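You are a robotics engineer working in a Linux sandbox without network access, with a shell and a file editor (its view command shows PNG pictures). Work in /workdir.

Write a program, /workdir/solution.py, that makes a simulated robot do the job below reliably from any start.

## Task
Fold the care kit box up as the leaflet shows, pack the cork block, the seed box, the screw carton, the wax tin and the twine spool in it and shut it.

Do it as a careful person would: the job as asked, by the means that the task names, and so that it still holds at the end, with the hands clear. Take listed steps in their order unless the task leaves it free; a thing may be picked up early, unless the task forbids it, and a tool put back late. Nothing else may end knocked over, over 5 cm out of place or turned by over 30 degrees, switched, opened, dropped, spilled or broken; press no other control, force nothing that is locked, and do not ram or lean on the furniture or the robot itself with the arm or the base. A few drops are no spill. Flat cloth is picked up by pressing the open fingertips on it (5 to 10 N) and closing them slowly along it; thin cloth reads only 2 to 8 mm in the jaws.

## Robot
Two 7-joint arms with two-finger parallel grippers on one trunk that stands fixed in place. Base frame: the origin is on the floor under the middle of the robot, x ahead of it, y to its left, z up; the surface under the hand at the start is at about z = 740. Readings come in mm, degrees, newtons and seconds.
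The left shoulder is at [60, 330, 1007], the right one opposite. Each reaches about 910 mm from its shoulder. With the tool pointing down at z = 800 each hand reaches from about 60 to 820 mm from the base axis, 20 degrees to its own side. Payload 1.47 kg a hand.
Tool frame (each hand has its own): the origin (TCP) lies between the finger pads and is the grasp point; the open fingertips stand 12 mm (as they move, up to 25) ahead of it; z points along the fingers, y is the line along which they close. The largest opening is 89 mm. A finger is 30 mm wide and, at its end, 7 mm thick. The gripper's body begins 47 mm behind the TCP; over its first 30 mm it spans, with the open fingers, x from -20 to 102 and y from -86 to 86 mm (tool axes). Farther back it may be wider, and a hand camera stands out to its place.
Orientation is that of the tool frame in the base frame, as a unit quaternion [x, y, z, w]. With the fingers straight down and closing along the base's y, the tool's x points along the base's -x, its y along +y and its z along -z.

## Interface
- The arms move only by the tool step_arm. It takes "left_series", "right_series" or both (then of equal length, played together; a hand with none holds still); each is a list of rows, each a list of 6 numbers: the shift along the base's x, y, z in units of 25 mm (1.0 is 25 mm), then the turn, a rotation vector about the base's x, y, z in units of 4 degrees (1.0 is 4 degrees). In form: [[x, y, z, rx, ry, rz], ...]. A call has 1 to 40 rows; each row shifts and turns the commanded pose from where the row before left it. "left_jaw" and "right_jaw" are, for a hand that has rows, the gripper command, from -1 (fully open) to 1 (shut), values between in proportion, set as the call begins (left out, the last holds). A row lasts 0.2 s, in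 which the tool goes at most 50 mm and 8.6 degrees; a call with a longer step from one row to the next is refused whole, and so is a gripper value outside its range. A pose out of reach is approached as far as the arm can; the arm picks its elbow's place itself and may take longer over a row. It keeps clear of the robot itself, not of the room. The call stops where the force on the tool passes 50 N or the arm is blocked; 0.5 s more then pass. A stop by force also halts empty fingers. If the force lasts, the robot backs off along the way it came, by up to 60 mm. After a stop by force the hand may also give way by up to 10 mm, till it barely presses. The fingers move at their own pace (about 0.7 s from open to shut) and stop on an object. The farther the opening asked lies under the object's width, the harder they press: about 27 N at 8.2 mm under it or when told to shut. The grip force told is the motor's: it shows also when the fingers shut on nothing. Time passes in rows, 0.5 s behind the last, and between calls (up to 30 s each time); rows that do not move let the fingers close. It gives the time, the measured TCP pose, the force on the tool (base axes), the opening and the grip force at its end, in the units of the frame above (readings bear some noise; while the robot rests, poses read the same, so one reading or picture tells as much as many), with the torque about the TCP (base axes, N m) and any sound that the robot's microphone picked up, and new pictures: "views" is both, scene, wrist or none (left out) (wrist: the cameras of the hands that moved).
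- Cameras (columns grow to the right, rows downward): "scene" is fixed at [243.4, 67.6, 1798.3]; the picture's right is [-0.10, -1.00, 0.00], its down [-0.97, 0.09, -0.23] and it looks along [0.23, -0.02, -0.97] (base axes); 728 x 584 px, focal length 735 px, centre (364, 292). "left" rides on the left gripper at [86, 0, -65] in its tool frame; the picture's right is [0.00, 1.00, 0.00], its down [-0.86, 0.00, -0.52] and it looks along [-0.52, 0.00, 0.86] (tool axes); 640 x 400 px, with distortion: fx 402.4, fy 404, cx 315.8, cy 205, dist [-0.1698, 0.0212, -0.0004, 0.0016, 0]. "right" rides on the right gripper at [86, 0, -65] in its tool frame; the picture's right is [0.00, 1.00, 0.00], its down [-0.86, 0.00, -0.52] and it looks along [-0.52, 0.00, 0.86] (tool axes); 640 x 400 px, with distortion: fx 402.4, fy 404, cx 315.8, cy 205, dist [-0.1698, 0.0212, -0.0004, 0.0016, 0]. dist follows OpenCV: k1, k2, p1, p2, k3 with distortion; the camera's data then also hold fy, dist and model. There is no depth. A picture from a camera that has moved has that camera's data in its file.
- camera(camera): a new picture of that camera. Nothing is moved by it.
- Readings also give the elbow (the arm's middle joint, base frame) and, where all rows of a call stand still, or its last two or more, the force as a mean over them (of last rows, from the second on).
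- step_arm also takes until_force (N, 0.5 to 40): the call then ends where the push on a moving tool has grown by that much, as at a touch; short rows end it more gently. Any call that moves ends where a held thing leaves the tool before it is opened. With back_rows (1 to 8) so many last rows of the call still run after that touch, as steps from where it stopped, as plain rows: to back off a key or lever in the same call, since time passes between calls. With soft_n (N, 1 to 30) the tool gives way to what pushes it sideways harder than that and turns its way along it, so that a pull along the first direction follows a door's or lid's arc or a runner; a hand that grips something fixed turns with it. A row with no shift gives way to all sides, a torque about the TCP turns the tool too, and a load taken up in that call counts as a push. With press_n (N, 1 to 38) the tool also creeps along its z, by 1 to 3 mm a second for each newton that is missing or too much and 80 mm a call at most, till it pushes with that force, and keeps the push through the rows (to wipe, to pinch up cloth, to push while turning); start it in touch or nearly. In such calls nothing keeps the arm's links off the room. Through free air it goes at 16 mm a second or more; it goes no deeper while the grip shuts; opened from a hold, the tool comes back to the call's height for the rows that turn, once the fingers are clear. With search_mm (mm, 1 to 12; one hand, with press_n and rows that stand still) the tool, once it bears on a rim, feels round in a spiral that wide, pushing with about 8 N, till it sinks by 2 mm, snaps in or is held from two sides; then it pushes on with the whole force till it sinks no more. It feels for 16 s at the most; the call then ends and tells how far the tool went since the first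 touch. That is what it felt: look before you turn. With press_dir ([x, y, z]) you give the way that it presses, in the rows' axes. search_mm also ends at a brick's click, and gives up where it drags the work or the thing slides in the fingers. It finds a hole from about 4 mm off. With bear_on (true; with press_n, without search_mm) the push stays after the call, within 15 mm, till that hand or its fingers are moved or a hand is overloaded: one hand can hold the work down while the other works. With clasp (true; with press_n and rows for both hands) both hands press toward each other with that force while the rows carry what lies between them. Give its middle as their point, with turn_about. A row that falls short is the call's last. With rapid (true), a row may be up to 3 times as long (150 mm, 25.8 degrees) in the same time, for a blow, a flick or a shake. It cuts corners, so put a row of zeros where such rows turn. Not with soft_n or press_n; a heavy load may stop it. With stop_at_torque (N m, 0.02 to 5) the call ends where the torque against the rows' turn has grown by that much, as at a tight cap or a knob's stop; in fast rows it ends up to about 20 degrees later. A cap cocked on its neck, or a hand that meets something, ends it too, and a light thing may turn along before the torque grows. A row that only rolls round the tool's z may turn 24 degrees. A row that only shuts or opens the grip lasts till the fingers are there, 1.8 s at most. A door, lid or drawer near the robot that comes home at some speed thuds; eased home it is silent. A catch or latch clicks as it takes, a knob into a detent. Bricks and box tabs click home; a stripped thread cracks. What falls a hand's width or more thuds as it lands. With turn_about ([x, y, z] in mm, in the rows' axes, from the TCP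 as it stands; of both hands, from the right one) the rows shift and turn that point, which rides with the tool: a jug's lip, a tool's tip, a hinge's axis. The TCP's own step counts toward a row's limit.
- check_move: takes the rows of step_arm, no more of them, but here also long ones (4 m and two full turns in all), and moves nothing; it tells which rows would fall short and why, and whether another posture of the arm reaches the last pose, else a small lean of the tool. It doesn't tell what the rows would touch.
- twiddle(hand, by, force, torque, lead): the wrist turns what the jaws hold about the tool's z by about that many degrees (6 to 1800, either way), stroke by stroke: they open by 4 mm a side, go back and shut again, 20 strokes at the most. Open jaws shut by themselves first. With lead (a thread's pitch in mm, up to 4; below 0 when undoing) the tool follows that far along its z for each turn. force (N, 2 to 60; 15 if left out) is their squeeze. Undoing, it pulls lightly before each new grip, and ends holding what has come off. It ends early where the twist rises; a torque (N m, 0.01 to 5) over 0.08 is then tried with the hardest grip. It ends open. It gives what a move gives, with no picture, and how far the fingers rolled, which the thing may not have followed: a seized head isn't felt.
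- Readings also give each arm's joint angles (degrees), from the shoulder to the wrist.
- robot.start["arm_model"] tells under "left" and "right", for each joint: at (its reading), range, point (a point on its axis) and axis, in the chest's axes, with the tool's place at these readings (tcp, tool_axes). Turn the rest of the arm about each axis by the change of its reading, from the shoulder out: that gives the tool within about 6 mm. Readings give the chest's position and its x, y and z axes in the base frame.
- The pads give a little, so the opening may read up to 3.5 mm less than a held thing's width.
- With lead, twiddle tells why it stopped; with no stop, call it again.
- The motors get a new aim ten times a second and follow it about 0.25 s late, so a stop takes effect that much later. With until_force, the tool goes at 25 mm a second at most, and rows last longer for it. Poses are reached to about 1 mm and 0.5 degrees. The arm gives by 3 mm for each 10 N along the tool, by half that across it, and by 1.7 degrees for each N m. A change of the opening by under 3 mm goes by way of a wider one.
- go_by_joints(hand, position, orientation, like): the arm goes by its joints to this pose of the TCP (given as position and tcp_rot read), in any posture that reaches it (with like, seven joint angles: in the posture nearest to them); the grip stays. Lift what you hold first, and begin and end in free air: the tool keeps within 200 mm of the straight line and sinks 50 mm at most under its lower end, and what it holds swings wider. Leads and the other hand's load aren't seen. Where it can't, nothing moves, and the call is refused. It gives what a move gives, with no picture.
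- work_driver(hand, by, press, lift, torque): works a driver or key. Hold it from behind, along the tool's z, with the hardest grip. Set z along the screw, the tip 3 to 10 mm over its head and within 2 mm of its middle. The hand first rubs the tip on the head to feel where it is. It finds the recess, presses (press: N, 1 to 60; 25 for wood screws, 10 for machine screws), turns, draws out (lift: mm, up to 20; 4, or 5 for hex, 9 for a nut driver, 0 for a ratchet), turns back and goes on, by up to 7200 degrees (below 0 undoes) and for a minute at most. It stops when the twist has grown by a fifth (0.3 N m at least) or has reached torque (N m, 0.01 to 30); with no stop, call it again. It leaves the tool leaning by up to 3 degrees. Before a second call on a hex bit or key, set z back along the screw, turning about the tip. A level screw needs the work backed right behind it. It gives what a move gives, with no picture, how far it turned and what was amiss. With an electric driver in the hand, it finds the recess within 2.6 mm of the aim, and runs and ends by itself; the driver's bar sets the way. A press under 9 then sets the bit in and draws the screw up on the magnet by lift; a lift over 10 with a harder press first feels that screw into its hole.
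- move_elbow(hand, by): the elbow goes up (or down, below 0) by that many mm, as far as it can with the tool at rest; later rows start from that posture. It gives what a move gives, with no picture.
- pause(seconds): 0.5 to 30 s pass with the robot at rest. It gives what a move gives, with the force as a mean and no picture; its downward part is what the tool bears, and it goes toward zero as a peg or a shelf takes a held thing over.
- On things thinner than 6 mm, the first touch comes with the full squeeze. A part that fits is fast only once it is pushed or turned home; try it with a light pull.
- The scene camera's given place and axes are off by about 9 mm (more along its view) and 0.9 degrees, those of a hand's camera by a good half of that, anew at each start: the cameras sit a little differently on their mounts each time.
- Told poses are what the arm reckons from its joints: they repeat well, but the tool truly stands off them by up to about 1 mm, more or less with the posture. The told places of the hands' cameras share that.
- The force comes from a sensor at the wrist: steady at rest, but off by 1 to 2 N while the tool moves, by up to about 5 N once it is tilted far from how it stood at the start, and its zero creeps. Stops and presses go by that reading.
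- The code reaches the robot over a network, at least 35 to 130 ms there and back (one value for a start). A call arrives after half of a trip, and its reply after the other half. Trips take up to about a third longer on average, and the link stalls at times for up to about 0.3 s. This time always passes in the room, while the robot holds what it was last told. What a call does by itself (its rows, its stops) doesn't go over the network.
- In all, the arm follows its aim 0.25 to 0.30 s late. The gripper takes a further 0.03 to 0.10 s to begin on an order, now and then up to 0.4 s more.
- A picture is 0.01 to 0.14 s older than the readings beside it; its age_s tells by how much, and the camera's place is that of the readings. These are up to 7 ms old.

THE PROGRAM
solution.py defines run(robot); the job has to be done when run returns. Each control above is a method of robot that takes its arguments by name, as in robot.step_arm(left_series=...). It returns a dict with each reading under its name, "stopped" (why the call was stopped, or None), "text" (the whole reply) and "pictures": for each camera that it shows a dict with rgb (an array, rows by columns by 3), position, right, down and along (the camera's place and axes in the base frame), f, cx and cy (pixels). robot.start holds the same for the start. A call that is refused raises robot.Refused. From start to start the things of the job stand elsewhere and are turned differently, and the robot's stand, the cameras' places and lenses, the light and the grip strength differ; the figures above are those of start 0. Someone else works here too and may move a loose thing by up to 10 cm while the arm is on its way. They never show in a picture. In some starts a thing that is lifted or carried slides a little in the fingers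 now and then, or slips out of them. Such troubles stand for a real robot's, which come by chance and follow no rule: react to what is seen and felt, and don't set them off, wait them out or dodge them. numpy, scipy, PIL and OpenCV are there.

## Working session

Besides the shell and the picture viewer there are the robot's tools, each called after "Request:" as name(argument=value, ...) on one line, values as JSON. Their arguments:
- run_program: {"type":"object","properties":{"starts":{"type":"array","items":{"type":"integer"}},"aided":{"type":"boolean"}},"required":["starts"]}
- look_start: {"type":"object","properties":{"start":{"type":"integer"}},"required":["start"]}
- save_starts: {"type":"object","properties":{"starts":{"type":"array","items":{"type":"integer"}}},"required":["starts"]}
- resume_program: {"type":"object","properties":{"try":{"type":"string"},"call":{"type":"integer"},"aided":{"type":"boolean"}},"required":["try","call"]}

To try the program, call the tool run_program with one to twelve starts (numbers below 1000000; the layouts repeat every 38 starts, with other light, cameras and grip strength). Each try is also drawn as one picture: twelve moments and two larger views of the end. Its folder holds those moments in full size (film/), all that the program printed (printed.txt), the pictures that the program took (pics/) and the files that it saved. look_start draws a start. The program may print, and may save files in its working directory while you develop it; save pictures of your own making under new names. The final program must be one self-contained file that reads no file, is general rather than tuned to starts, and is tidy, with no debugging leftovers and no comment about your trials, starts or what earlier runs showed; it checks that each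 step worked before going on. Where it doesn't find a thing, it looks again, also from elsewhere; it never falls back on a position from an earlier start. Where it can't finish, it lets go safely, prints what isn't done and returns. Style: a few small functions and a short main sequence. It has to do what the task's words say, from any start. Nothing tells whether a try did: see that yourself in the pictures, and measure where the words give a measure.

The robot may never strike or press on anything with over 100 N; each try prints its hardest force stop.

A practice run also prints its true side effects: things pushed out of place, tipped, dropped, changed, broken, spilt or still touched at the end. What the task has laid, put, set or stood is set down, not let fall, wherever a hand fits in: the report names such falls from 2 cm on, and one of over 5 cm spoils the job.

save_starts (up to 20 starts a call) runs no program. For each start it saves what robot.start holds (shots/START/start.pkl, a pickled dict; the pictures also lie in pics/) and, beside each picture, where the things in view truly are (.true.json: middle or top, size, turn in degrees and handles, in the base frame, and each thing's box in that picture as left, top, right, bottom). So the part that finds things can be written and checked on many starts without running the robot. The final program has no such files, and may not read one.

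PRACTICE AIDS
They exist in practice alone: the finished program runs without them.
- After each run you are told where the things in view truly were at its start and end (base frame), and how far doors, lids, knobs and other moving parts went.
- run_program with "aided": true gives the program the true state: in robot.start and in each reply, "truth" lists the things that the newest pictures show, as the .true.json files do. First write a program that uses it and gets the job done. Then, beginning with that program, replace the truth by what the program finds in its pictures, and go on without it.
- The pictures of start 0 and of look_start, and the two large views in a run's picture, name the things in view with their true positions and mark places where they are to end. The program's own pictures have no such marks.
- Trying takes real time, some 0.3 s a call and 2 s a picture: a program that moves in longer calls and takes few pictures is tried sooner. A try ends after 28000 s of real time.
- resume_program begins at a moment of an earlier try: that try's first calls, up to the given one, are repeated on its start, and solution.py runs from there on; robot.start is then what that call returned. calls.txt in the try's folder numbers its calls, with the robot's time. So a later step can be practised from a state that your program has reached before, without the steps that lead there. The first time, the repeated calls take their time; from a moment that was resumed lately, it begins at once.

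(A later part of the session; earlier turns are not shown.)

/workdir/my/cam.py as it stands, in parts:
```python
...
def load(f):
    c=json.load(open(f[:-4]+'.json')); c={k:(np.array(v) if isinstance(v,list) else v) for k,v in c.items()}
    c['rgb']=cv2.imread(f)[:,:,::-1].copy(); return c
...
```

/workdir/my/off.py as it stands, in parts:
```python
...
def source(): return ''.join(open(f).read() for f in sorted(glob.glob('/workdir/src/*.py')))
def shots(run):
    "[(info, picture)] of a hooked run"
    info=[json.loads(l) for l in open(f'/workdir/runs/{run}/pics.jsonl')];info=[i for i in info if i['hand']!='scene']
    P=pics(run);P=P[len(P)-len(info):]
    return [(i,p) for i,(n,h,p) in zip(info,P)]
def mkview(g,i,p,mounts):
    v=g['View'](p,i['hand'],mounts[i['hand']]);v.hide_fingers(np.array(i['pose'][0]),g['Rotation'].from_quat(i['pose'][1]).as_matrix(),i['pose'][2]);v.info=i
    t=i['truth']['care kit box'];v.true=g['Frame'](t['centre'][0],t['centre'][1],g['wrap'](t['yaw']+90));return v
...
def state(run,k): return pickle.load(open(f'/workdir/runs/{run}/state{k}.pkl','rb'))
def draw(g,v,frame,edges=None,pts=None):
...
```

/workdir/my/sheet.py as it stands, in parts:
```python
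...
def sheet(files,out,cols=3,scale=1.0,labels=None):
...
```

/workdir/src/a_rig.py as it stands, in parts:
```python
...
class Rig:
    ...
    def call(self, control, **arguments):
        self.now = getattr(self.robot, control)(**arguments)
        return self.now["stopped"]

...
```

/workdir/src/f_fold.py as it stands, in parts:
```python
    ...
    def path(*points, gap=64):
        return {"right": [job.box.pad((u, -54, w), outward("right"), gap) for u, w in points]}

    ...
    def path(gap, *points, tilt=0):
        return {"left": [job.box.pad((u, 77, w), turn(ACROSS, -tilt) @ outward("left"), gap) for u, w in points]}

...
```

Request:
run_program(starts=[3,0,1,2], aided=true)

```text
start 3: the program ran to its end; ended at 361 s after 201 calls; force stops 0; side effects: none; picture: runs/049_start3/film.png
truly, at the start (base frame, mm): care kit box middle [530.0, -230.0, 741.0], turned -90.0 degrees; cork block middle [557.0, 103.0, 763.0], turned 179.0 degrees; care kit box inside top [531.0, -230.0, 743.0], turned -90.0 degrees; seed box middle [599.0, 10.0, 762.0], turned -180.0 degrees; screw carton middle [504.0, 19.0, 765.0], turned 171.0 degrees; wax tin middle [611.0, 190.0, 763.0], turned 176.0 degrees; twine spool middle [516.0, 196.0, 767.0], turned 176.0 degrees; goods board middle [558.0, 105.0, 746.0], turned 176.0 degrees; care kit box wall top middle [409.0, -231.0, 741.0], turned to -0.0 degrees (shut 90.0, open 0.0); care kit box front wall middle [434.0, -231.0, 741.0], turned to -0.0 degrees (shut 90.0, open 0.0); care kit box inner wall middle [385.0, -232.0, 741.0], turned to -0.0 degrees (shut 90.0, open 0.0); care kit box left front ear middle [431.0, -108.0, 741.0], turned to -0.0 degrees (shut 90.0, open 0.0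); care kit box left side middle [529.0, -107.0, 741.0], turned to 0.0 degrees (shut 90.0, open 0.0); care kit box right front ear middle [433.0, -354.0, 741.0], turned to -0.0 degrees (shut 90.0, open 0.0); care kit box right side middle [531.0, -354.0, 741.0], turned to 0.0 degrees (shut 90.0, open 0.0); care kit box back wall middle [626.0, -230.0, 741.0], turned to -0.0 degrees (shut 90.0, open 0.0)
truly, at the end (base frame, mm): care kit box middle [391.0, -202.0, 742.0], turned -90.0 degrees; cork block middle [557.0, 103.0, 763.0], turned 179.0 degrees; care kit box inside top [392.0, -202.0, 743.0], turned -90.0 degrees; seed box middle [599.0, 10.0, 762.0], turned -180.0 degrees; screw carton middle [504.0, 19.0, 765.0], turned 171.0 degrees; wax tin middle [611.0, 190.0, 763.0], turned 176.0 degrees; twine spool middle [516.0, 196.0, 767.0], turned 176.0 degrees; care kit box lid middle [577.0, -201.0, 741.0], turned to 0.1 degrees (shut 90.0, open 0.0); care kit box left lid wing middle [579.0, -88.0, 742.0], turned to 0.6 degrees (shut 90.0, open 0.0); care kit box left back ear middle [464.0, -124.0, 763.0], turned to 83.3 degrees (shut 90.0, open 0.0); care kit box right lid wing middle [580.0, -298.0, 758.0], turned to 90.3 degrees (shut 90.0, open 0.0); care kit box back wall middle [487.0, -202.0, 742.0], turned to -0.1 degrees (shut 90.0, open 0.0); care kit box lid flap middle [663.0, -201.0, 742.0], turned to 0.4 degrees (shut 90.0, open 0.0); care kit box right back ear middle [465.0, -280.0, 763.0], turned to 83.0 degrees (shut 90.0, open 0.0); care kit box left side middle [390.0, -100.0, 763.0], turned to 88.7 degrees (shut 90.0, open 0.0); care kit box right side middle [391.0, -304.0, 763.0], turned to 88.7 degrees (shut 90.0, open 0.0)
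truly, parts that move: care kit box wall top turns from 90 (shut) to 0 (open) degrees: -0 at the start, -0 to 130 on the way, 82.9 at the end; care kit box front wall turns from 90 (shut) to 0 (open) degrees: -0 at the start, -0 to 89.9 on the way, 89.3 at the end; care kit box inner wall turns from 90 (shut) to 0 (open) degrees: -0 at the start, -0 to 108.9 on the way, 96.1 at the end; care kit box left front ear turns from 90 (shut) to 0 (open) degrees: -0 at the start, -21.9 to 146.9 on the way, 89.5 at the end; care kit box left side turns from 90 (shut) to 0 (open) degrees: 0 at the start, -0.1 to 143.9 on the way, 88.7 at the end; care kit box right front ear turns from 90 (shut) to 0 (open) degrees: -0 at the start, -21.4 to 150.8 on the way, 89.5 at the end; care kit box right side turns from 90 (shut) to 0 (open) degrees: 0 at the start, 0 to 143.7 on the way, 88.7 at the end; care kit box back wall turns from 90 (shut) to 0 (open) degrees: -0 at the start, -0.2 to 0.4 on the way, -0.1 at the end
Stopped: the wing doesn't stay up. Not done: folding the right wing; folding the flap; folding the left wing; raising the back wall; packing the cork block; packing the seed box; packing the screw carton; packing the wax tin; packing the twine spool; shutting the lid.

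start 0: the program ran to its end; ended at 105 s after 63 calls; force stops 0; side effects: none; picture: runs/049_start0/film.png
truly, at the start (base frame, mm): care kit box middle [555.0, -219.0, 741.0], turned -88.0 degrees; cork block middle [543.0, 144.0, 763.0], turned -122.0 degrees; care kit box inside top [557.0, -219.0, 743.0], turned -88.0 degrees; seed box middle [644.0, 132.0, 762.0], turned -121.0 degrees; screw carton middle [587.0, 54.0, 765.0], turned -130.0 degrees; wax tin middle [496.0, 235.0, 763.0], turned -125.0 degrees; twine spool middle [441.0, 156.0, 767.0], turned -125.0 degrees; care kit box wall top middle [435.0, -224.0, 741.0], turned to -0.0 degrees (shut 90.0, open 0.0); care kit box inner wall middle [410.0, -225.0, 741.0], turned to 0.0 degrees (shut 90.0, open 0.0); care kit box front wall middle [460.0, -223.0, 741.0], turned to -0.0 degrees (shut 90.0, open 0.0); care kit box left front ear middle [453.0, -100.0, 741.0], turned to -0.0 degrees (shut 90.0, open 0.0); care kit box left side middle [550.0, -96.0, 741.0], turned to 0.0 degrees (shut 90.0, open 0.0); care kit box right front ear middle [463.0, -346.0, 741.0], turned to -0.0 degrees (shut 90.0, open 0.0); goods board middle [541.0, 145.0, 746.0], turned -125.0 degrees; care kit box right side middle [560.0, -342.0, 741.0], turned to 0.0 degrees (shut 90.0, open 0.0); care kit box back wall middle [651.0, -215.0, 741.0], turned to -0.0 degrees (shut 90.0, open 0.0)
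truly, at the end (base frame, mm): care kit box middle [466.0, -144.0, 741.0], turned -89.0 degrees; cork block middle [543.0, 144.0, 763.0], turned -122.0 degrees; care kit box inside top [468.0, -144.0, 743.0], turned -89.0 degrees; seed box middle [644.0, 132.0, 762.0], turned -121.0 degrees; screw carton middle [587.0, 54.0, 765.0], turned -130.0 degrees; wax tin middle [496.0, 235.0, 763.0], turned -125.0 degrees; twine spool middle [441.0, 156.0, 767.0], turned -125.0 degrees; care kit box right side middle [467.0, -247.0, 763.0], turned to 86.3 degrees (shut 90.0, open 0.0); care kit box left side middle [465.0, -21.0, 742.0], turned to 0.1 degrees (shut 90.0, open 0.0); care kit box front wall middle [370.0, -145.0, 742.0], turned to 0.0 degrees (shut 90.0, open 0.0); care kit box right back ear middle [562.0, -251.0, 763.0], turned to -11.7 degrees (shut 90.0, open 0.0); care kit box right front ear middle [370.0, -253.0, 763.0], turned to -11.7 degrees (shut 90.0, open 0.0); care kit box back wall middle [562.0, -143.0, 742.0], turned to 0.0 degrees (shut 90.0, open 0.0); care kit box left front ear middle [367.0, -22.0, 742.0], turned to 0.0 degrees (shut 90.0, open 0.0); care kit box wall top middle [345.0, -145.0, 742.0], turned to -0.0 degrees (shut 90.0, open 0.0); care kit box left back ear middle [560.0, -20.0, 742.0], turned to 0.1 degrees (shut 90.0, open 0.0)
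truly, parts that move: care kit box wall top turns from 90 (shut) to 0 (open) degrees: -0 at the start, -0 to -0 on the way, -0 at the end; care kit box inner wall turns from 90 (shut) to 0 (open) degrees: 0 at the start, 0 to 0 on the way, -0 at the end; care kit box front wall turns from 90 (shut) to 0 (open) degrees: -0 at the start, -0 to -0 on the way, 0 at the end; care kit box left front ear turns from 90 (shut) to 0 (open) degrees: -0 at the start, -0 to -0 on the way, 0 at the end; care kit box left side turns from 90 (shut) to 0 (open) degrees: 0 at the start, -0.1 to 0.1 on the way, 0.1 at the end; care kit box right front ear turns from 90 (shut) to 0 (open) degrees: -0 at the start, -27.4 to -0 on the way, -11.7 at the end; care kit box right side turns from 90 (shut) to 0 (open) degrees: 0 at the start, 0 to 145.8 on the way, 86.3 at the end; care kit box back wall turns from 90 (shut) to 0 (open) degrees: -0 at the start, -0 to 0.1 on the way, 0 at the end
Stopped: the side doesn't stay up. Not done: folding the right side; folding the left side; folding the left ears; folding the right ears; creasing the front wall; locking the front wall; folding the right wing; folding the flap; folding the left wing; raising the back wall; packing the cork block; packing the seed box; packing the screw carton; packing the wax tin; packing the twine spool; shutting the lid.

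start 1: the program ran to its end; ended at 575 s after 303 calls; force stops 0; side effects: none; picture: runs/049_start1/film.png
truly, at the start (base frame, mm): care kit box middle [579.0, -211.0, 741.0], turned -83.0 degrees; cork block middle [547.0, 215.0, 763.0], turned 16.0 degrees; care kit box inside top [581.0, -210.0, 743.0], turned -83.0 degrees; seed box middle [480.0, 292.0, 762.0], turned 17.0 degrees; screw carton middle [574.0, 312.0, 765.0], turned 8.0 degrees; wax tin middle [521.0, 117.0, 763.0], turned 13.0 degrees; twine spool middle [614.0, 138.0, 767.0], turned 13.0 degrees; goods board middle [548.0, 213.0, 746.0], turned 13.0 degrees; care kit box left front ear middle [467.0, -100.0, 741.0], turned to -0.0 degrees (shut 90.0, open 0.0); care kit box inner wall middle [435.0, -228.0, 741.0], turned to 0.0 degrees (shut 90.0, open 0.0); care kit box wall top middle [459.0, -225.0, 741.0], turned to -0.0 degrees (shut 90.0, open 0.0); care kit box front wall middle [484.0, -222.0, 741.0], turned to -0.0 degrees (shut 90.0, open 0.0); care kit leaflet middle [821.0, 191.0, 873.0], turned -99.0 degrees; care kit box left side middle [564.0, -88.0, 741.0], turned to 0.0 degrees (shut 90.0, open 0.0); care kit box right front ear middle [496.0, -344.0, 741.0], turned to -0.0 degrees (shut 90.0, open 0.0); care kit box left back ear middle [659.0, -77.0, 741.0], turned to 0.0 degrees (shut 90.0, open 0.0)
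truly, at the end (base frame, mm): care kit box middle [470.0, -141.0, 741.0], turned -90.0 degrees; cork block middle [448.0, -84.0, 754.0], turned 0.0 degrees; care kit box inside top [472.0, -141.0, 743.0], turned -90.0 degrees; seed box middle [450.0, -118.0, 763.0], turned 0.0 degrees; screw carton middle [574.0, 312.0, 765.0], turned 8.0 degrees; wax tin middle [521.0, 117.0, 763.0], turned 13.0 degrees; twine spool middle [614.0, 138.0, 767.0], turned 13.0 degrees; care kit box wall top middle [399.0, -141.0, 785.0], turned to 85.6 degrees (shut 90.0, open 0.0); care kit box inner wall middle [403.0, -141.0, 764.0], turned to 93.4 degrees (shut 90.0, open 0.0); care kit box front wall middle [396.0, -141.0, 763.0], turned to 89.3 degrees (shut 90.0, open 0.0); care kit box left side middle [471.0, -39.0, 763.0], turned to 88.8 degrees (shut 90.0, open 0.0); care kit box left back ear middle [544.0, -64.0, 763.0], turned to 84.3 degrees (shut 90.0, open 0.0); care kit box back wall middle [561.0, -142.0, 755.0], turned to 39.7 degrees (shut 90.0, open 0.0); care kit box right side middle [469.0, -243.0, 763.0], turned to 88.8 degrees (shut 90.0, open 0.0); care kit box right back ear middle [542.0, -219.0, 763.0], turned to 84.5 degrees (shut 90.0, open 0.0); care kit box left lid wing middle [614.0, -45.0, 833.0], turned to 88.2 degrees (shut 90.0, open 0.0)
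truly, parts that move: care kit box left front ear turns from 90 (shut) to 0 (open) degrees: -0 at the start, -26 to 148.6 on the way, 89.5 at the end; care kit box inner wall turns from 90 (shut) to 0 (open) degrees: 0 at the start, 0 to 106.5 on the way, 93.4 at the end; care kit box wall top turns from 90 (shut) to 0 (open) degrees: -0 at the start, -0 to 129.9 on the way, 85.6 at the end; care kit box front wall turns from 90 (shut) to 0 (open) degrees: -0 at the start, -0 to 90.5 on the way, 89.3 at the end; care kit box left side turns from 90 (shut) to 0 (open) degrees: 0 at the start, -0.1 to 145.4 on the way, 88.8 at the end; care kit box right front ear turns from 90 (shut) to 0 (open) degrees: -0 at the start, -18.4 to 147.6 on the way, 89.5 at the end; care kit box left back ear turns from 90 (shut) to 0 (open) degrees: 0 at the start, -25.9 to 151.2 on the way, 84.3 at the end; care kit box right side turns from 90 (shut) to 0 (open) degrees: 0 at the start, 0 to 142.6 on the way, 88.8 at the end
Stopped: the fingers don't get round the seed box. Not done: packing the seed box; packing the screw carton; packing the wax tin; packing the twine spool; shutting the lid.

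start 2: the program ran to its end; ended at 739 s after 391 calls; force stops 0; side effects: none; picture: runs/049_start2/film.png
truly, at the start (base frame, mm): care kit box middle [544.0, -78.0, 741.0], turned -115.0 degrees; cork block middle [539.0, 226.0, 763.0], turned 58.0 degrees; care kit box inside top [545.0, -78.0, 743.0], turned -115.0 degrees; seed box middle [438.0, 238.0, 762.0], turned 59.0 degrees; screw carton middle [494.0, 316.0, 765.0], turned 50.0 degrees; wax tin middle [586.0, 135.0, 763.0], turned 55.0 degrees; twine spool middle [641.0, 214.0, 767.0], turned 55.0 degrees; care kit box front wall middle [457.0, -36.0, 741.0], turned to -0.0 degrees (shut 90.0, open 0.0); care kit box wall top middle [435.0, -26.0, 741.0], turned to -0.0 degrees (shut 90.0, open 0.0); goods board middle [541.0, 225.0, 746.0], turned 55.0 degrees; care kit box inner wall middle [413.0, -15.0, 741.0], turned to 0.0 degrees (shut 90.0, open 0.0); care kit box right front ear middle [402.0, -147.0, 741.0], turned to -0.0 degrees (shut 90.0, open 0.0); care kit box right side middle [491.0, -189.0, 741.0], turned to 0.0 degrees (shut 90.0, open 0.0); care kit box left front ear middle [508.0, 75.0, 741.0], turned to -0.0 degrees (shut 90.0, open 0.0); care kit box left side middle [597.0, 34.0, 741.0], turned to 0.0 degrees (shut 90.0, open 0.0); care kit box back wall middle [630.0, -119.0, 741.0], turned to -0.0 degrees (shut 90.0, open 0.0)
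truly, at the end (base frame, mm): care kit box middle [472.0, -143.0, 741.0], turned -91.0 degrees; cork block middle [449.0, -85.0, 754.0], turned 0.0 degrees; care kit box inside top [474.0, -143.0, 743.0], turned -91.0 degrees; seed box middle [449.0, -197.0, 753.0], turned -1.0 degrees; screw carton middle [446.0, -140.0, 756.0], turned 0.0 degrees; wax tin middle [510.0, -154.0, 754.0], turned 25.0 degrees; twine spool middle [513.0, -88.0, 758.0], turned 15.0 degrees; care kit box right lid wing middle [474.0, -240.0, 765.0], turned to 89.4 degrees (shut 90.0, open 0.0); care kit box right side middle [471.0, -245.0, 763.0], turned to 89.4 degrees (shut 90.0, open 0.0); care kit box right back ear middle [542.0, -221.0, 763.0], turned to 89.5 degrees (shut 90.0, open 0.0); care kit box lid middle [477.0, -143.0, 781.0], turned to 92.8 degrees (shut 90.0, open 0.0); care kit box wall top middle [401.0, -142.0, 785.0], turned to 85.2 degrees (shut 90.0, open 0.0); care kit box inner wall middle [405.0, -143.0, 764.0], turned to 93.8 degrees (shut 90.0, open 0.0); care kit box lid flap middle [408.0, -143.0, 761.0], turned to 87.4 degrees (shut 90.0, open 0.0); care kit box back wall middle [546.0, -144.0, 763.0], turned to 89.8 degrees (shut 90.0, open 0.0); care kit box front wall middle [398.0, -142.0, 763.0], turned to 89.3 degrees (shut 90.0, open 0.0)
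truly, parts that move: care kit box front wall turns from 90 (shut) to 0 (open) degrees: -0 at the start, -0 to 91 on the way, 89.3 at the end; care kit box wall top turns from 90 (shut) to 0 (open) degrees: -0 at the start, -0 to 129.4 on the way, 85.2 at the end; care kit box inner wall turns from 90 (shut) to 0 (open) degrees: 0 at the start, 0 to 108 on the way, 93.8 at the end; care kit box right front ear turns from 90 (shut) to 0 (open) degrees: -0 at the start, -25.7 to 148.4 on the way, 89.5 at the end; care kit box right side turns from 90 (shut) to 0 (open) degrees: 0 at the start, 0 to 145.3 on the way, 89.4 at the end; care kit box left front ear turns from 90 (shut) to 0 (open) degrees: -0 at the start, -23.1 to 150.9 on the way, 89.5 at the end; care kit box left side turns from 90 (shut) to 0 (open) degrees: 0 at the start, -0.1 to 144.4 on the way, 88.8 at the end; care kit box back wall turns from 90 (shut) to 0 (open) degrees: -0 at the start, -0.9 to 90.6 on the way, 89.8 at the end
The box is folded, packed and shut.
```

```bash
cd /workdir; cat > my/brief.sh <<'E'
#!/bin/bash
# key lines of a run's log
for r in "$@"; do echo "## $r"; grep -E "TROUBLE|====|angle|shows|recognise False|out of reach|REFUSED|TRUTH" runs/$r/log.txt | sed 's/==== step/\n=/; s/after call.*//; s/   / /' | cut -c1-150 | tr '\n' ' ' | sed 's/  */ /g; s/ = /\n/g'; echo; done
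E
chmod +x my/brief.sh; my/brief.sh 049_start{3,0,1,2}; grep -A22 "step 11" runs/049_start1/log.txt | cut -c1-170; grep -A50 "step 12" runs/049_start1/log.txt | cut -c1-200
```

```text
## 049_start3

0 finding the flat box
1 folding the right side angle 1 angle 82
2 folding the left side angle 1 angle 83
3 folding the left ears shows True 5/5 shows True 5/5
4 folding the right ears shows True 5/5 shows True 5/5
5 creasing the front wall shows True 5/8 TROUBLE Trouble("the inner wall doesn't come up") crease_front_wall shows False 1/5
6 locking the front wall TROUBLE Trouble('the box has been moved') confirm<pin<raise_front_wall<lock_front_wall shows True 26/26
7 folding the right wing angle 1 angle 60 TROUBLE Trouble("the wing doesn't stay up") fold_wing angle 60 angle 60 TROUBLE Trouble("the wing doesn't stay up") fold_wing 
## 049_start0

0 finding the flat box
1 folding the right side angle 2 angle 61 TROUBLE Trouble("the side doesn't stay up") fold_side angle 61 angle 61 TROUBLE Trouble("the side doesn't stay up") fold_side 
## 049_start1

0 finding the flat box
1 folding the right side angle 1 angle 81
2 folding the left side angle 2 angle 84
3 folding the left ears shows True 5/5 shows True 5/5
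4 folding the right ears shows True 5/5 shows True 5/5
5 creasing the front wall shows True 5/8 TROUBLE Trouble("the inner wall doesn't come up") crease_front_wall shows False 2/5
6 locking the front wall shows True 26/26
7 folding the right wing angle 1 angle 83
8 folding the flap angle 2 angle 45
9 folding the left wing angle 1 angle 86
10 raising the back wall shows False 1/5
11 packing the cork block
12 packing the seed box 283 t547 carry<put<pack L [-22.6 26.8 57.9] F[-0.4 -0.1 -1.3] g35.4 !! left hand out of reach, approached as far as the arm can: row 7 (row 7: joint 284 t548 put<pack L [-21.3 27.1 57.5] F[-0. 0.2 -1.1] g35.4 !! left hand out of reach, approached as far as the arm can: row 1 (row 1: joint 1 at it TROUBLE Trouble("the seed box doesn't go down in the box") put<pack 287 t554 let_go<let_go L [-19. 29. 96.7] F[-0.2 -0.1 -1.1] g47.3 !! left hand out of reach, approached as far as the arm can: row 4 (row 4: joint 1 297 t567 aim<pick<pack L [-18.9 36.9 174.2] F[ 0. 0. -1.] g88.7 !! left hand out of reach, approached as far as the arm can: row 4 (row 4: joint 1 a 298 t568 aim<pick<pack L [-16.9 34.3 155.6] F[-0.1 -0.1 -0.9] g88.7 !! left hand out of reach, approached as far as the arm can: row 1 (row 1: joint 300 t569 pick<pack L [-16. 31.8 120.7] F[-0.2 0.4 -1. ] g54.1 !! left hand out of reach, approached as far as the arm can: row 2 (row 2: joint 1 at i 301 t573 pick<pack L [-15.9 28.6 53.7] F[-0. 0.1 -0.8] g54.1 !! left hand out of reach, approached as far as the arm can: row 15 (row 15: joint 1 at TROUBLE Trouble("the fingers don't get round the seed box") pick<pack 302 t574 let_go<let_go L [-14.1 29.6 90.9] F[-0.1 -0.3 -1. ] g54.1 !! left hand out of reach, approached as far as the arm can: row 3 (row 3: joint 
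## 049_start2

0 finding the flat box
1 folding the right side angle 2 angle 82
2 folding the left side angle 2 angle 84
3 folding the left ears shows True 5/5 shows True 5/5
4 folding the right ears shows True 5/5 shows True 5/5
5 creasing the front wall shows False 3/11
6 locking the front wall shows False 0/26 TROUBLE Trouble("the tabs don't lock") lock_front_wall shows True 26/26
7 folding the right wing angle 1 angle 86
8 folding the flap angle 4 angle 45
9 folding the left wing angle 2 angle 86
10 raising the back wall shows False 1/5
11 packing the cork block
12 packing the seed box
13 packing the screw carton
14 packing the wax tin
15 packing the twine spool
16 shutting the lid angle 94 shows True 24/24 
==== step 11 packing the cork block after call 241 t 473.4 02:42:44
242 t475 slide_tray<place_for_packing R [  19.  -199.1  146.1] F[-0.5 -0.  -0.2] g0.0
243 t477 grip_front_wall<slide_tray<place_for_packing L [-71.3  69.4  66. ] F[ 0.  -0.1 -0.6] g34.3
244 t478 grip_front_wall<slide_tray<place_for_packing L [-70.2  70.3  20.3] F[-0.1 -0.3 -1. ] g34.3
245 t480 grip<grip_front_wall<slide_tray L [-70.2  70.6  20.4] F[ 0.2  0.  -1. ] g9.5
246 t482 slide_tray<place_for_packing L [11.1 64.8 20.4] F[-0.3  0.2 -0.9] g9.5 R [ 108.  -203.5  146. ] F[-0.5 -0.2  0.1] g0.0
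247 t484 grip<release_front_wall<slide_tray L [-70.3  70.5  20.4] F[-0.2  0.2 -1. ] g34.3
248 t486 release_front_wall<slide_tray<place_for_packing L [-21.  190.2 145.7] F[-0.2 -0.2 -0.9] g34.3
249 t487 locate<slide_tray<place_for_packing R [  20.2 -130.4  146.2] F[ 0.  -0.3  0. ] g0.0
250 look<locate<slide_tray PIC right box 470.0 -141.0 0.0 rlw=87 rs=89 rbe=84 ls=89 lfe=90 wt=86 llw=88 l=8 lbe=84 bw=40
   recognise True err [-0.5 -0.5 -0.6] agree 1.00 was off [0. 1. 0.]
251 t488 pack L [-20.  189.6 146.2] F[-0.   0.2 -1.5] g34.3
252 t489 locate<confirm<pack R [  19.6 -129.8  145.7] F[-0.6 -0.2  0. ] g0.0
253 look<locate<confirm PIC right box 470.0 -141.0 0.0 rlw=87 rs=89 rbe=84 ls=89 lfe=90 wt=86 llw=88 lbe=84 l=8 iw=93
   recognise True err [-0.5 -0.  -0.5] agree 1.00 was off [-0.5 -0.5 -0.6]
254 t492 pack R [  20.7 -278.9  146.7] F[-0.3 -0.1  0.2] g0.0
255 t500 look_for<aim<pick L [-41.5 290.1 228.6] F[-0.1 -0.2 -1.1] g88.7
256 look<look_for<aim PIC left box 470.0 -141.0 0.0 rs=89 rlw=87 rbe=84 ls=89 llw=88 lfe=90 wt=86
   spot cork block True q0.89 err [ 2.5 -0.5 -2. ] floor 12.0 true [547.0, 215.0, 763.0] 0
   spot seed box True q1.01 err [0. 0. 0.] floor 12.0 true [480.0, 292.0, 762.0] 0
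   spot screw carton True q0.90 err [ 0. -1.  1.] floor 12.0 true [574.0, 312.0, 765.0] 0
   spot wax tin True q1.01 err [-1.5 -1.   0. ] floor 12.0 true [521.0, 117.0, 763.0] 0
   spot twine spool True q0.80 err [-1.  0.  0.] floor 12.0 true [614.0, 138.0, 767.0] 0
==== step 12 packing the seed box after call 269 t 524.2 02:44:04
270 t525 pack L [-19.4 190.4 145.7] F[-0.3  0.1 -0.9] g40.8
271 t528 locate<confirm<pack R [  20.  -131.7  146.8] F[-0.4  0.2  0.2] g0.0
272 look<locate<confirm PIC right box 470.0 -141.0 0.0 rlw=87 rs=89 rbe=84 ls=89 lfe=90 llw=88 wt=86 lbe=84 l=8
   recognise True err [-0.6 -0.6 -0.5] agree 0.94 was off [-0.5 -0.  -0.5]
273 t530 pack R [  19.9 -279.   145.5] F[-0.4  0.1  0.4] g0.0
274 t533 aim<pick<pack L [  6.  434.2 145.9] F[-0.3  0.2 -0.8] g88.7
275 t534 aim<pick<pack L [  7.1 433.2  99.4] F[-0.5 -0.2 -0.8] g88.7
276 look<aim<pick PIC left box 470.0 -141.0 0.0 rs=89 rlw=87 rbe=84 wt=86 l=8 iw=93 bw=40
   spot seed box True q0.99 err [-1.  0.  0.] floor 12.0 true [480.0, 292.0, 762.0] 0
277 t536 pick<pack L [  7.  433.6  57.8] F[-0.1  0.1 -0.9] g54.1
278 t538 pick<pack L [  6.1 432.9  14.2] F[-0.5 -0.  -1.1] g54.1
279 t540 grip<pick<pack L [  6.  433.   14.2] F[-0.4  0.1 -0.7] g35.4
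280 t541 carry<pick<pack L [  6.  434.5  58.5] F[-0.2 -0.1 -1.2] g35.4
281 t544 carry<put<pack L [-19.5 190.8  56.6] F[ 0.1  0.2 -1.3] g35.4
282 t545 carry<put<pack L [-20.1 189.1  58.5] F[-0.2  0.1 -1.5] g35.4
283 t547 carry<put<pack L [-22.6  26.8  57.9] F[-0.4 -0.1 -1.3] g35.4 !! left hand out of reach, approached as far as the arm can: row 7 (row 7: joint 1 at its end (1 is at the shoulder); short by 10.
284 t548 put<pack L [-21.3  27.1  57.5] F[-0.   0.2 -1.1] g35.4 !! left hand out of reach, approached as far as the arm can: row 1 (row 1: joint 1 at its end (1 is at the shoulder); short by 4.0 mm an
TROUBLE Trouble("the seed box doesn't go down in the box") put<pack
285 t551 let_go<let_go L [-20.7  26.6  26.9] F[-0.2  0.4 -0.2] g35.4 !! stopped in row 11 (left hand): the force on the tool changed by as much as was asked; the commanded pose now lies on the row's l
286 t553 grip<let_go<let_go L [-20.9  27.4  26.5] F[-0.1  0.3 -0.7] g47.3
287 t554 let_go<let_go L [-19.   29.   96.7] F[-0.2 -0.1 -1.1] g47.3 !! left hand out of reach, approached as far as the arm can: row 4 (row 4: joint 1 at its end (1 is at the shoulder); short by 10.0
288 t555 let_go<let_go R [  20.  -279.5  146.4] F[-0.2 -0.1  0.2] g0.0
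289 t557 pack L [-20.4 189.8 145.4] F[ 0.  -0.1 -1. ] g47.3
290 t559 locate<confirm<pack R [  19.6 -129.6  145.4] F[-0.2  0.2  0.4] g0.0
291 look<locate<confirm PIC right box 470.0 -141.0 0.0 rlw=87 rs=89 rbe=84 ls=89 lfe=90 wt=86 llw=88 lbe=84 l=8
   recognise True err [-0.3 -0.5 -0.3] agree 1.00 was off [-0.6 -0.6 -0.5]
292 t561 pack R [  20.1 -280.2  146.4] F[-0.4  0.2  0.7] g0.0
293 t563 look_for<aim<pick L [-41.5 291.  230.7] F[-0.3  0.2 -1.1] g88.7
294 look<look_for<aim PIC left box 470.0 -141.0 0.0 rs=89 rlw=87 rbe=84 ls=89 llw=88 lfe=90 wt=86
   spot seed box True q0.60 err [  2.  -7. -26.] floor 2.7 true [450.0, -118.0, 763.0] 43
295 t565 look_for<aim<pick L [-20.3  61.4 229.9] F[-0.4  0.1 -0.9] g88.7
296 look<look_for<aim PIC left box 470.0 -141.0 0.0 wt=86 rs=89 llw=88 rlw=87 ls=89 lfe=90 iw=93 fw=89
   spot seed box True q0.96 err [ 0.5 -0.5  0. ] floor 2.7 true [450.0, -118.0, 763.0] 43
297 t567 aim<pick<pack L [-18.9  36.9 174.2] F[ 0.  0. -1.] g88.7 !! left hand out of reach, approached as far as the arm can: row 4 (row 4: joint 1 at its end (1 is at the shoulder); short by 31.0 mm
298 t568 aim<pick<pack L [-16.9  34.3 155.6] F[-0.1 -0.1 -0.9] g88.7 !! left hand out of reach, approached as far as the arm can: row 1 (row 1: joint 1 at its end (1 is at the shoulder); short by 19.0
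299 look<aim<pick PIC left box 470.0 -141.0 0.0 wt=86 iw=93 lfe=90 fw=89 ls=89 lbe=84 llw=88 bw=40 l=8
   spot seed box True q0.89 err [2.5 0.5 1. ] floor 2.7 true [450.0, -118.0, 763.0] 43
300 t569 pick<pack L [-16.   31.8 120.7] F[-0.2  0.4 -1. ] g54.1 !! left hand out of reach, approached as far as the arm can: row 2 (row 2: joint 1 at its end (1 is at the shoulder); short by 30.0 mm 
301 t573 pick<pack L [-15.9  28.6  53.7] F[-0.   0.1 -0.8] g54.1 !! left hand out of reach, approached as far as the arm can: row 15 (row 15: joint 1 at its end (1 is at the shoulder); short by 6.0 mm
TROUBLE Trouble("the fingers don't get round the seed box") pick<pack
302 t574 let_go<let_go L [-14.1  29.6  90.9] F[-0.1 -0.3 -1. ] g54.1 !! left hand out of reach, approached as far as the arm can: row 3 (row 3: joint 1 at its end (1 is at the shoulder); short by 18.0
303 t575 let_go<let_go R [  20.  -280.   146.6] F[-0.4  0.1  0.3] g0.0
```

```bash
cd /workdir; grep -A62 "step 5" runs/049_start3/log.txt | cut -c1-170; grep -A45 "step 6" runs/049_start2/log.txt | cut -c1-190; cat > /tmp/t5.py <<'E'
import sys; sys.path.insert(0,'/workdir/my')
from off import *; from sheet import sheet
g={}; exec(source(),g)
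ims=[];lab=[]
for run,ns in (('049_start0',[-1]),('049_start3',[-1]),):
    st=state(run,1); S=shots(run)
    for k in ns:
        i,p=S[k]; v=mkview(g,i,p,st['mounts']); ims.append(draw(g,v,v.true)); lab.append('%s %d'%(run,i['n']))
for run in ('049_start3','049_start1'):
    st=state(run,1)
    for i,p in shots(run):
        if i['where']=='look<locate<crease_front_wall':
            v=mkview(g,i,p,st['mounts']); ims.append(draw(g,v,g['Frame'](*i['box']),g['on_side']('right',g['CUTS']['inner wall']))); lab.append('%s %d'%(run,i['n']))
sheet(ims,'/workdir/my/a.png',3,0.9,lab)
E
python3 /tmp/t5.py
```

```text
==== step 5 creasing the front wall after call 88 t 167.5 02:30:59
89 t170 pin<crease_front_wall L [40.1 79.9 36.7] F[0.1 0.5 0.5] g0.0 R [  -1.4 -135.7  146. ] F[-0.2  0.2 -0.2] g0.0
90 t171 locate<confirm<pin R [   0.6 -135.3  145.3] F[0.  0.1 0.2] g0.0
91 look<locate<confirm PIC right box 468.0 -209.0 0.0 lbe=84 ls=80 lfe=81 rs=80 rbe=83 rfe=84
   recognise True err [-0.3 -0.2  0.3] agree 0.95 was off [ 2.4 -3.2  0.4]
92 t173 pin<crease_front_wall L [48.9 72.2  8.8] F[0.3 0.4 0.5] g0.0
93 t175 press<bear_on<pin L [45.8 74.2  2. ] F[ 4.3 -1.  35.5] g0.0
94 t176 locate<confirm<pin R [   0.  -135.6  146.2] F[-0.1  0.   0.2] g0.0
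95 look<locate<confirm PIC right box 468.0 -209.0 0.0 lbe=84 ls=80 lfe=81 rs=80 rbe=83
   recognise True err [-0.4 -0.3  0.4] agree 0.73 was off [-0.3 -0.2  0.3]
96 t179 crease_front_wall R [-183.9  -25.    95.9] F[-0.  -0.1  0.3] g0.0
97 t181 pry_up<crease_front_wall R [-183.8  -24.3    4.7] F[ 0.2  0.2 -0.2] g0.0
98 t182 pry_up<crease_front_wall R [-184.2  -25.    -0.9] F[ 0.1 -0.1  0. ] g0.0
99 t186 press<pry_up<crease_front_wall R [-166.4  -27.1   42.4] F[-5.7 -3.   0.8] g0.0
100 t190 crease_front_wall R [-87.2 -23.8  35.4] F[-0.8  0.2  2.7] g0.0
101 t192 crease_front_wall R [-140.7  -40.1   88.4] F[ 0.1 -0.   0. ] g0.0
102 t195 locate<crease_front_wall R [   0.2 -134.6  146.3] F[-0.1  0.1 -0.1] g0.0
103 look<locate<crease_front_wall PIC right box 469.0 -209.0 1.0 lbe=84 ls=80 lfe=82 rs=80 rbe=83 fw=3
   recognise True err [-0.2 -0.6  0.1] agree 0.59 was off [-1.4 -0.3 -0.6]
   shows True 5/8
TROUBLE Trouble("the inner wall doesn't come up") crease_front_wall
104 t198 let_go<let_go L [ 32.9  82.7 114.5] F[0.3 0.3 0. ] g0.0
105 t199 let_go<let_go R [  -1.7 -134.5  146. ] F[ 0.   0.  -0.1] g0.0
106 t201 pin<crease_front_wall L [47.9 71.8 65.8] F[-0.1  0.1  0.4] g0.0 R [   0.4 -134.7  146.4] F[-0.  -0.2  0. ] g0.0
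107 t202 locate<confirm<pin R [  -0.1 -135.6  146.4] F[ 0.2 -0.2  0. ] g0.0
108 look<locate<confirm PIC right box 461.0 -204.0 1.0 lbe=84 ls=80 lfe=81 rs=80 rbe=83 rfe=83
   recognise True err [-0.6 -0.   0.2] agree 1.00 was off [ 7.7 -5.7  0.1]
109 t203 pin<crease_front_wall L [48.4 72.9  8.6] F[0.2 0.1 0.4] g0.0
110 t206 press<bear_on<pin L [45.4 73.7  2.1] F[ 5.5 -1.9 35. ] g0.0
111 t207 locate<confirm<pin R [   0.3 -134.2  146.1] F[ 0.1 -0.2 -0.1] g0.0
112 look<locate<confirm PIC right box 461.0 -204.0 1.0 lbe=84 ls=80 lfe=81 rs=80 rbe=83 fw=3
   recognise True err [-0.7  0.3  0.2] agree 0.61 was off [-0.6 -0.   0.2]
113 t210 crease_front_wall R [-184.8  -25.3   95.7] F[-0.  -0.5  0.1] g0.0
114 t211 pry_up<crease_front_wall R [-183.9  -25.4    4.3] F[-0.1  0.  -0.1] g0.0
115 t212 pry_up<crease_front_wall R [-183.7  -24.2   -0.3] F[-0.2  0.2  0. ] g0.0
116 t216 press<pry_up<crease_front_wall R [-118.5  -25.1   44.2] F[-1.6 -0.3 -0.1] g0.0
117 t221 crease_front_wall R [-90.8 -24.8  33.9] F[-0.6 -0.1  2.6] g0.0
118 t223 crease_front_wall R [-140.2  -39.9   89.4] F[-0.1  0.3  0. ] g0.0
119 t226 locate<crease_front_wall R [  -0.5 -135.4  145.3] F[-0.2 -0.1  0. ] g0.0
120 look<locate<crease_front_wall PIC right box 460.0 -204.0 1.0 lbe=84 ls=80 lfe=82 rs=80 rbe=83 fw=3
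   recognise True err [-0.2  0.1  0.4] agree 0.62 was off [0.3 0.3 0.2]
   shows False 1/5
==== step 6 locking the front wall after call 120 t 226.5 02:33:21
121 t228 pin<raise_front_wall<lock_front_wall L [35.9 80.2 36. ] F[0.2 0.2 0.1] g0.0 R [  60.2 -130.1  146.2] F[-0.2 -0.1  0. ] g0.0
122 t229 locate<confirm<pin R [  60.1 -130.2  146.4] F[-0.1  0.   0. ] g0.0
123 look<locate<confirm PIC right box 453.0 -199.0 1.0 lbe=84 ls=80 lfe=81 rbe=83 rs=80 fw=3
   recognise True err [ 0.3 -0.   0.7] agree 1.00 was off [ 6.7 -5.   0.4]
TROUBLE Trouble('the box has been moved') confirm<pin<raise_front_wall<lock_front_wall
124 t231 let_go<let_go L [ 42.5  75.3 145.6] F[0.1 0.3 0.2] g0.0
125 t232 let_go<let_go R [  65.6 -135.5  146.3] F[-0.1 -0.2  0. ] g0.0
126 t233 pin<raise_front_wall<lock_front_wall L [48.1 71.5 67.5] F[0.4 0.2 0.5] g0.0 R [  59.6 -129.4  145.9] F[ 0.1 -0.1 -0.1] g0.0
127 t234 locate<confirm<pin R [  60.8 -130.2  145.9] F[-0.1  0.1  0.1] g0.0
128 look<locate<confirm PIC right box 453.0 -199.0 1.0 lbe=84 ls=80 lfe=81 rbe=83 rs=80 fw=3
   recognise True err [ 0.  -0.1  0.7] agree 1.00 was off [ 0.3 -0.   0.7]
129 t236 pin<raise_front_wall<lock_front_wall L [48.5 71.8  7.8] F[0.2 0.3 0.4] g0.0
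130 t238 press<bear_on<pin L [45.8 74.1  1.7] F[ 3.6 -0.4 36.8] g0.0
131 t239 locate<confirm<pin R [  60.1 -129.8  146.7] F[-0.1  0.1 -0.4] g0.0
132 look<locate<confirm PIC right box 453.0 -199.0 1.0 lbe=84 ls=80 lfe=81 rbe=83 fw=3 rs=80
   recognise True err [ 0.3 -0.6  0.8] agree 1.00 was off [ 0.  -0.1  0.7]
133 t242 raise_front_wall<lock_front_wall R [-101.7  -53.5    0.8] F[-0.1  0.   0.1] g88.9
134 t243 raise_front_wall<lock_front_wall R [-93.  -54.6  -1.2] F[-1.   0.3  0.9] g64.0
135 t247 press<raise_front_wall<lock_front_wall R [-68.5 -56.   26.2] F[-7.2 -2.9  1.5] g65.1
136 t248 raise_front_wall<lock_front_wall R [-42.3 -52.7  22.1] F[-4.6 -0.8  1.8] g65.1
==== step 6 locking the front wall after call 118 t 221.8 02:32:59
119 t224 pin<raise_front_wall<lock_front_wall L [34.8 78.7 38.1] F[-0.1 -0.2 -0.1] g0.0 R [  60.  -129.8  146.6] F[-0.1 -0.1  0.1] g0.0
120 t225 locate<confirm<pin R [  59.9 -129.9  146.3] F[ 0.5 -0.4 -0.1] g0.0
121 look<locate<confirm PIC right box 459.0 -124.0 -2.0 lbe=83 ls=81 lfe=84 rbe=84 rs=80 fw=3 wt=67
   recognise True err [ 0.9  1.3 -0.3] agree 1.00 was off [ 6.8 -2.8 -0.7]
122 t227 pin<raise_front_wall<lock_front_wall L [48.2 73.1  8.5] F[-0.2 -0.2  0.1] g0.0
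123 t230 press<bear_on<pin L [45.8 74.1  2.2] F[ 1.8 -0.1 38. ] g0.0
124 t231 locate<confirm<pin R [  60.4 -130.1  145.2] F[0.3 0.  0. ] g0.0
125 look<locate<confirm PIC right box 459.0 -124.0 -2.0 lbe=83 ls=81 lfe=84 rbe=84 rs=80 fw=3 wt=67
   recognise True err [ 0.9  1.2 -0.2] agree 0.93 was off [ 0.9  1.3 -0.3]
126 t233 raise_front_wall<lock_front_wall R [-101.5  -53.1    1.4] F[ 0.2 -0.3 -0.3] g88.8
127 t235 raise_front_wall<lock_front_wall R [-92.4 -54.8  -1.2] F[-1.5 -0.6  2.5] g64.0
128 t239 press<raise_front_wall<lock_front_wall R [-69.1 -57.   26. ] F[-7.2 -2.8  1.6] g64.4
129 t240 raise_front_wall<lock_front_wall R [-42.3 -52.2  21.9] F[-3.6 -0.8  2. ] g64.8
130 t242 raise_front_wall<lock_front_wall R [-43.6 -53.2   0.5] F[-2.2 -0.5  7.4] g66.0
131 t243 press<bear_on<raise_front_wall R [-41.7 -53.   -3.8] F[-1.6 -2.5 22.3] g66.8
132 t246 locate<roll_inner_wall<lock_front_wall L [ 46.4 136.  117. ] F[-0.2 -0.1 -0.2] g0.0
133 look<locate<roll_inner_wall PIC left box 462.0 -126.0 -1.0 rfe=95 fw=84 iw=4 wt=67 rs=82 rbe=84 lfe=91 lbe=83 ls=83
   recognise True err [1.8 0.7 0.1] agree 1.00 was off [-2.1  3.1 -1.2]
134 t247 roll_inner_wall<lock_front_wall L [-58.2  99.6 100.5] F[-0.2  0.1  0. ] g45.6
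135 t249 roll_inner_wall<lock_front_wall L [-59.8  77.6  73.9] F[-0.3 -0.2 -0.3] g45.6
136 t252 roll_inner_wall<lock_front_wall L [-61.8  76.4   9.6] F[1.9 0.1 4.1] g50.8 !! stopped in row 12 (right hand): the held thing left the tool; the commanded pose is now the measured on
137 t253 roll_inner_wall<lock_front_wall L [-62.1  76.2   8.8] F[-4.8  2.3  8.4] g50.4
138 t254 roll_inner_wall<lock_front_wall L [-60.9  76.5   2.9] F[-10.8   4.1  12.9] g52.8
139 t256 roll_inner_wall<lock_front_wall L [-61.1  76.4   3. ] F[-4.9  1.5 13.4] g52.8
140 t257 roll_inner_wall<lock_front_wall L [-61.6  76.5   3.1] F[ 3.2 -2.7  7.3] g52.8
141 t258 roll_inner_wall<lock_front_wall L [-66.1  77.2   3.5] F[ 5.  -2.1  5.9] g52.4
142 t260 roll_inner_wall<lock_front_wall L [-68.   77.4   3.1] F[ 5.  -2.2  4.1] g49.2
143 t261 roll_inner_wall<lock_front_wall L [-68.1  77.9   4.6] F[ 3.7 -1.9  1.7] g45.2
144 t263 roll_inner_wall<lock_front_wall L [-67.8  77.9   5.5] F[ 4.  -0.9  1.1] g42.4
145 t265 roll_inner_wall<lock_front_wall L [-69.3  77.9   6.5] F[4.8 1.5 4.1] g44.0
146 t266 roll_inner_wall<lock_front_wall L [-71.   77.7   7.7] F[ 0.2  5.8 12.2] g46.8
147 t273 grip<roll_inner_wall<lock_front_wall L [-71.3  77.8   8.3] F[ 0.4 -0.4  2.7] g46.4
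148 t275 rise<roll_inner_wall<lock_front_wall L [-73.1  76.2  39.2] F[-0.6 -0.   6.4] g31.2 !! stopped in row 2 (left hand): the held thing left the tool; the commanded pose is now the measu
149 t276 rise<roll_inner_wall<lock_front_wall L [-72.2  79.5  63.6] F[-0.3 -0.2  0.1] g29.6
150 t277 lock_front_wall R [-53.6 -56.6  24.8] F[0.5 0.  0. ] g64.0 !! stopped in row 3 (right hand): the held thing left the tool; the commanded pose is now the measured one
151 t278 lock_front_wall R [-54.8 -54.7  68.4] F[ 0.2 -0.2 -0.3] g64.0
152 t280 lock_front_wall L [ -0.6 190.  146.7] F[-0.4 -0.2  0. ] g29.6 R [  59.9 -129.8  146. ] F[-0.4  0.3 -0.4] g63.6
153 t281 locate<lock_front_wall R [  60.  -129.7  146.3] F[-0.1  0.4 -0.4] g0.0
154 look<locate<lock_front_wall PIC right box 479.0 -127.0 2.0 rs=84 rbe=84 ls=83 rfe=83 lfe=84 lbe=83 iw=42 wt=66
   recognise True err [ 0.1  4.1 -1.2] agree 0.62 was off [-15.1   2.2  -2.9]
   shows False 0/26
TROUBLE Trouble("the tabs don't lock") lock_front_wall
155 t282 let_go<let_go L [-10.  187.5 146.4] F[-0.1  0.  -0.1] g29.6
156 t283 let_go<let_go R [  41.  -133.8  146.2] F[ 0.2  0.2 -0.1] g0.0
157 t286 pin<raise_front_wall<lock_front_wall L [47.4 72.  65.5] F[-0.3  0.  -0.2] g0.0 R [  59.5 -130.2  146.7] F[ 0.1 -0.3  0. ] g0.0
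```

View /workdir/my/a.png

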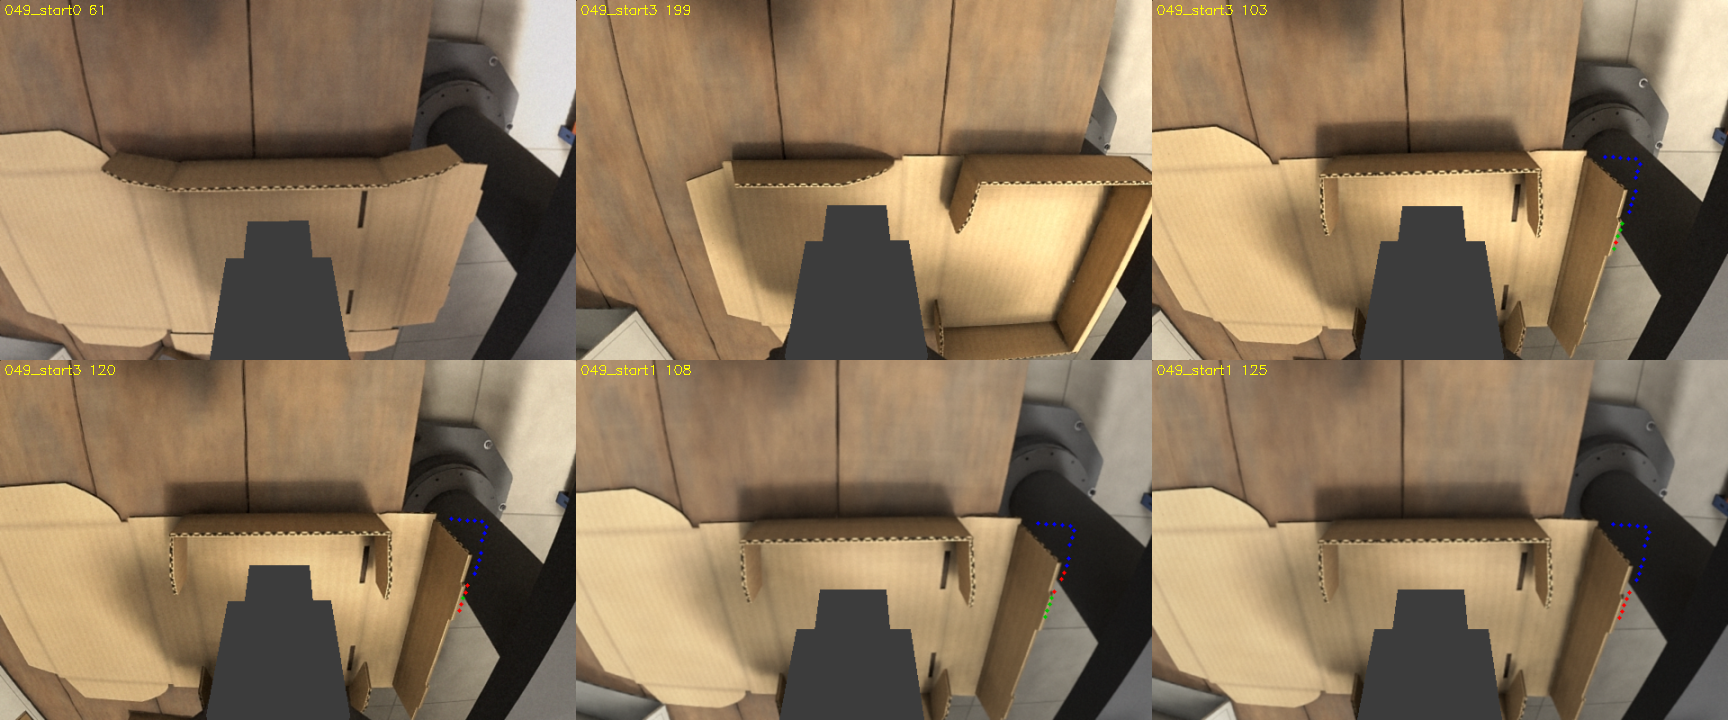

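```bash
cd /workdir; sed -n '280,284p' runs/049_start1/calls.txt | cut -c1-400; grep "^283\|^284" runs/049_start1/log.txt; python3 - <<'E'
import pickle,numpy as np
np.set_printoptions(precision=2,suppress=True,linewidth=200)
st=pickle.load(open('/workdir/shots/1/start.pkl','rb'))
print(st.keys())
for h in ('left','right'):
    m=st['arm_model'][h]
    print(h,type(m), m.keys() if isinstance(m,dict) else '')
    for j in m['joints']: print(j)
    print(m['tcp'],m['tool_axes'])
E
```

```text
280 540.9 s step_arm
281 543.6 s step_arm
282 545.1 s step_arm
283 547.2 s step_arm
284 548.1 s step_arm
283 t547 carry<put<pack L [-22.6  26.8  57.9] F[-0.4 -0.1 -1.3] g35.4 !! left hand out of reach, approached as far as the arm can: row 7 (row 7: joint 1 at its end (1 is at the shoulder); short by 10.0 mm and 0.0 degrees)
284 t548 put<pack L [-21.3  27.1  57.5] F[-0.   0.2 -1.1] g35.4 !! left hand out of reach, approached as far as the arm can: row 1 (row 1: joint 1 at its end (1 is at the shoulder); short by 4.0 mm and 0.0 degrees)
dict_keys(['stopped', 'text', 't', 'left_position', 'left_tcp_rot', 'left_contact_force', 'left_wrist_torque', 'left_finger_gap', 'left_grip_force', 'left_joint angles', 'left_elbow', 'right_position', 'right_tcp_rot', 'right_contact_force', 'right_wrist_torque', 'right_finger_gap', 'right_grip_force', 'right_joint angles', 'right_elbow', 'chest position', 'chest axes', 'pictures', 'arm_model'])
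left <class 'dict'> dict_keys(['at', 'range', 'point', 'axis', 'slides', 'tcp', 'tool_axes'])Traceback (most recent call last):
  File "<stdin>", line 8, in <module>
KeyError: 'joints'
```

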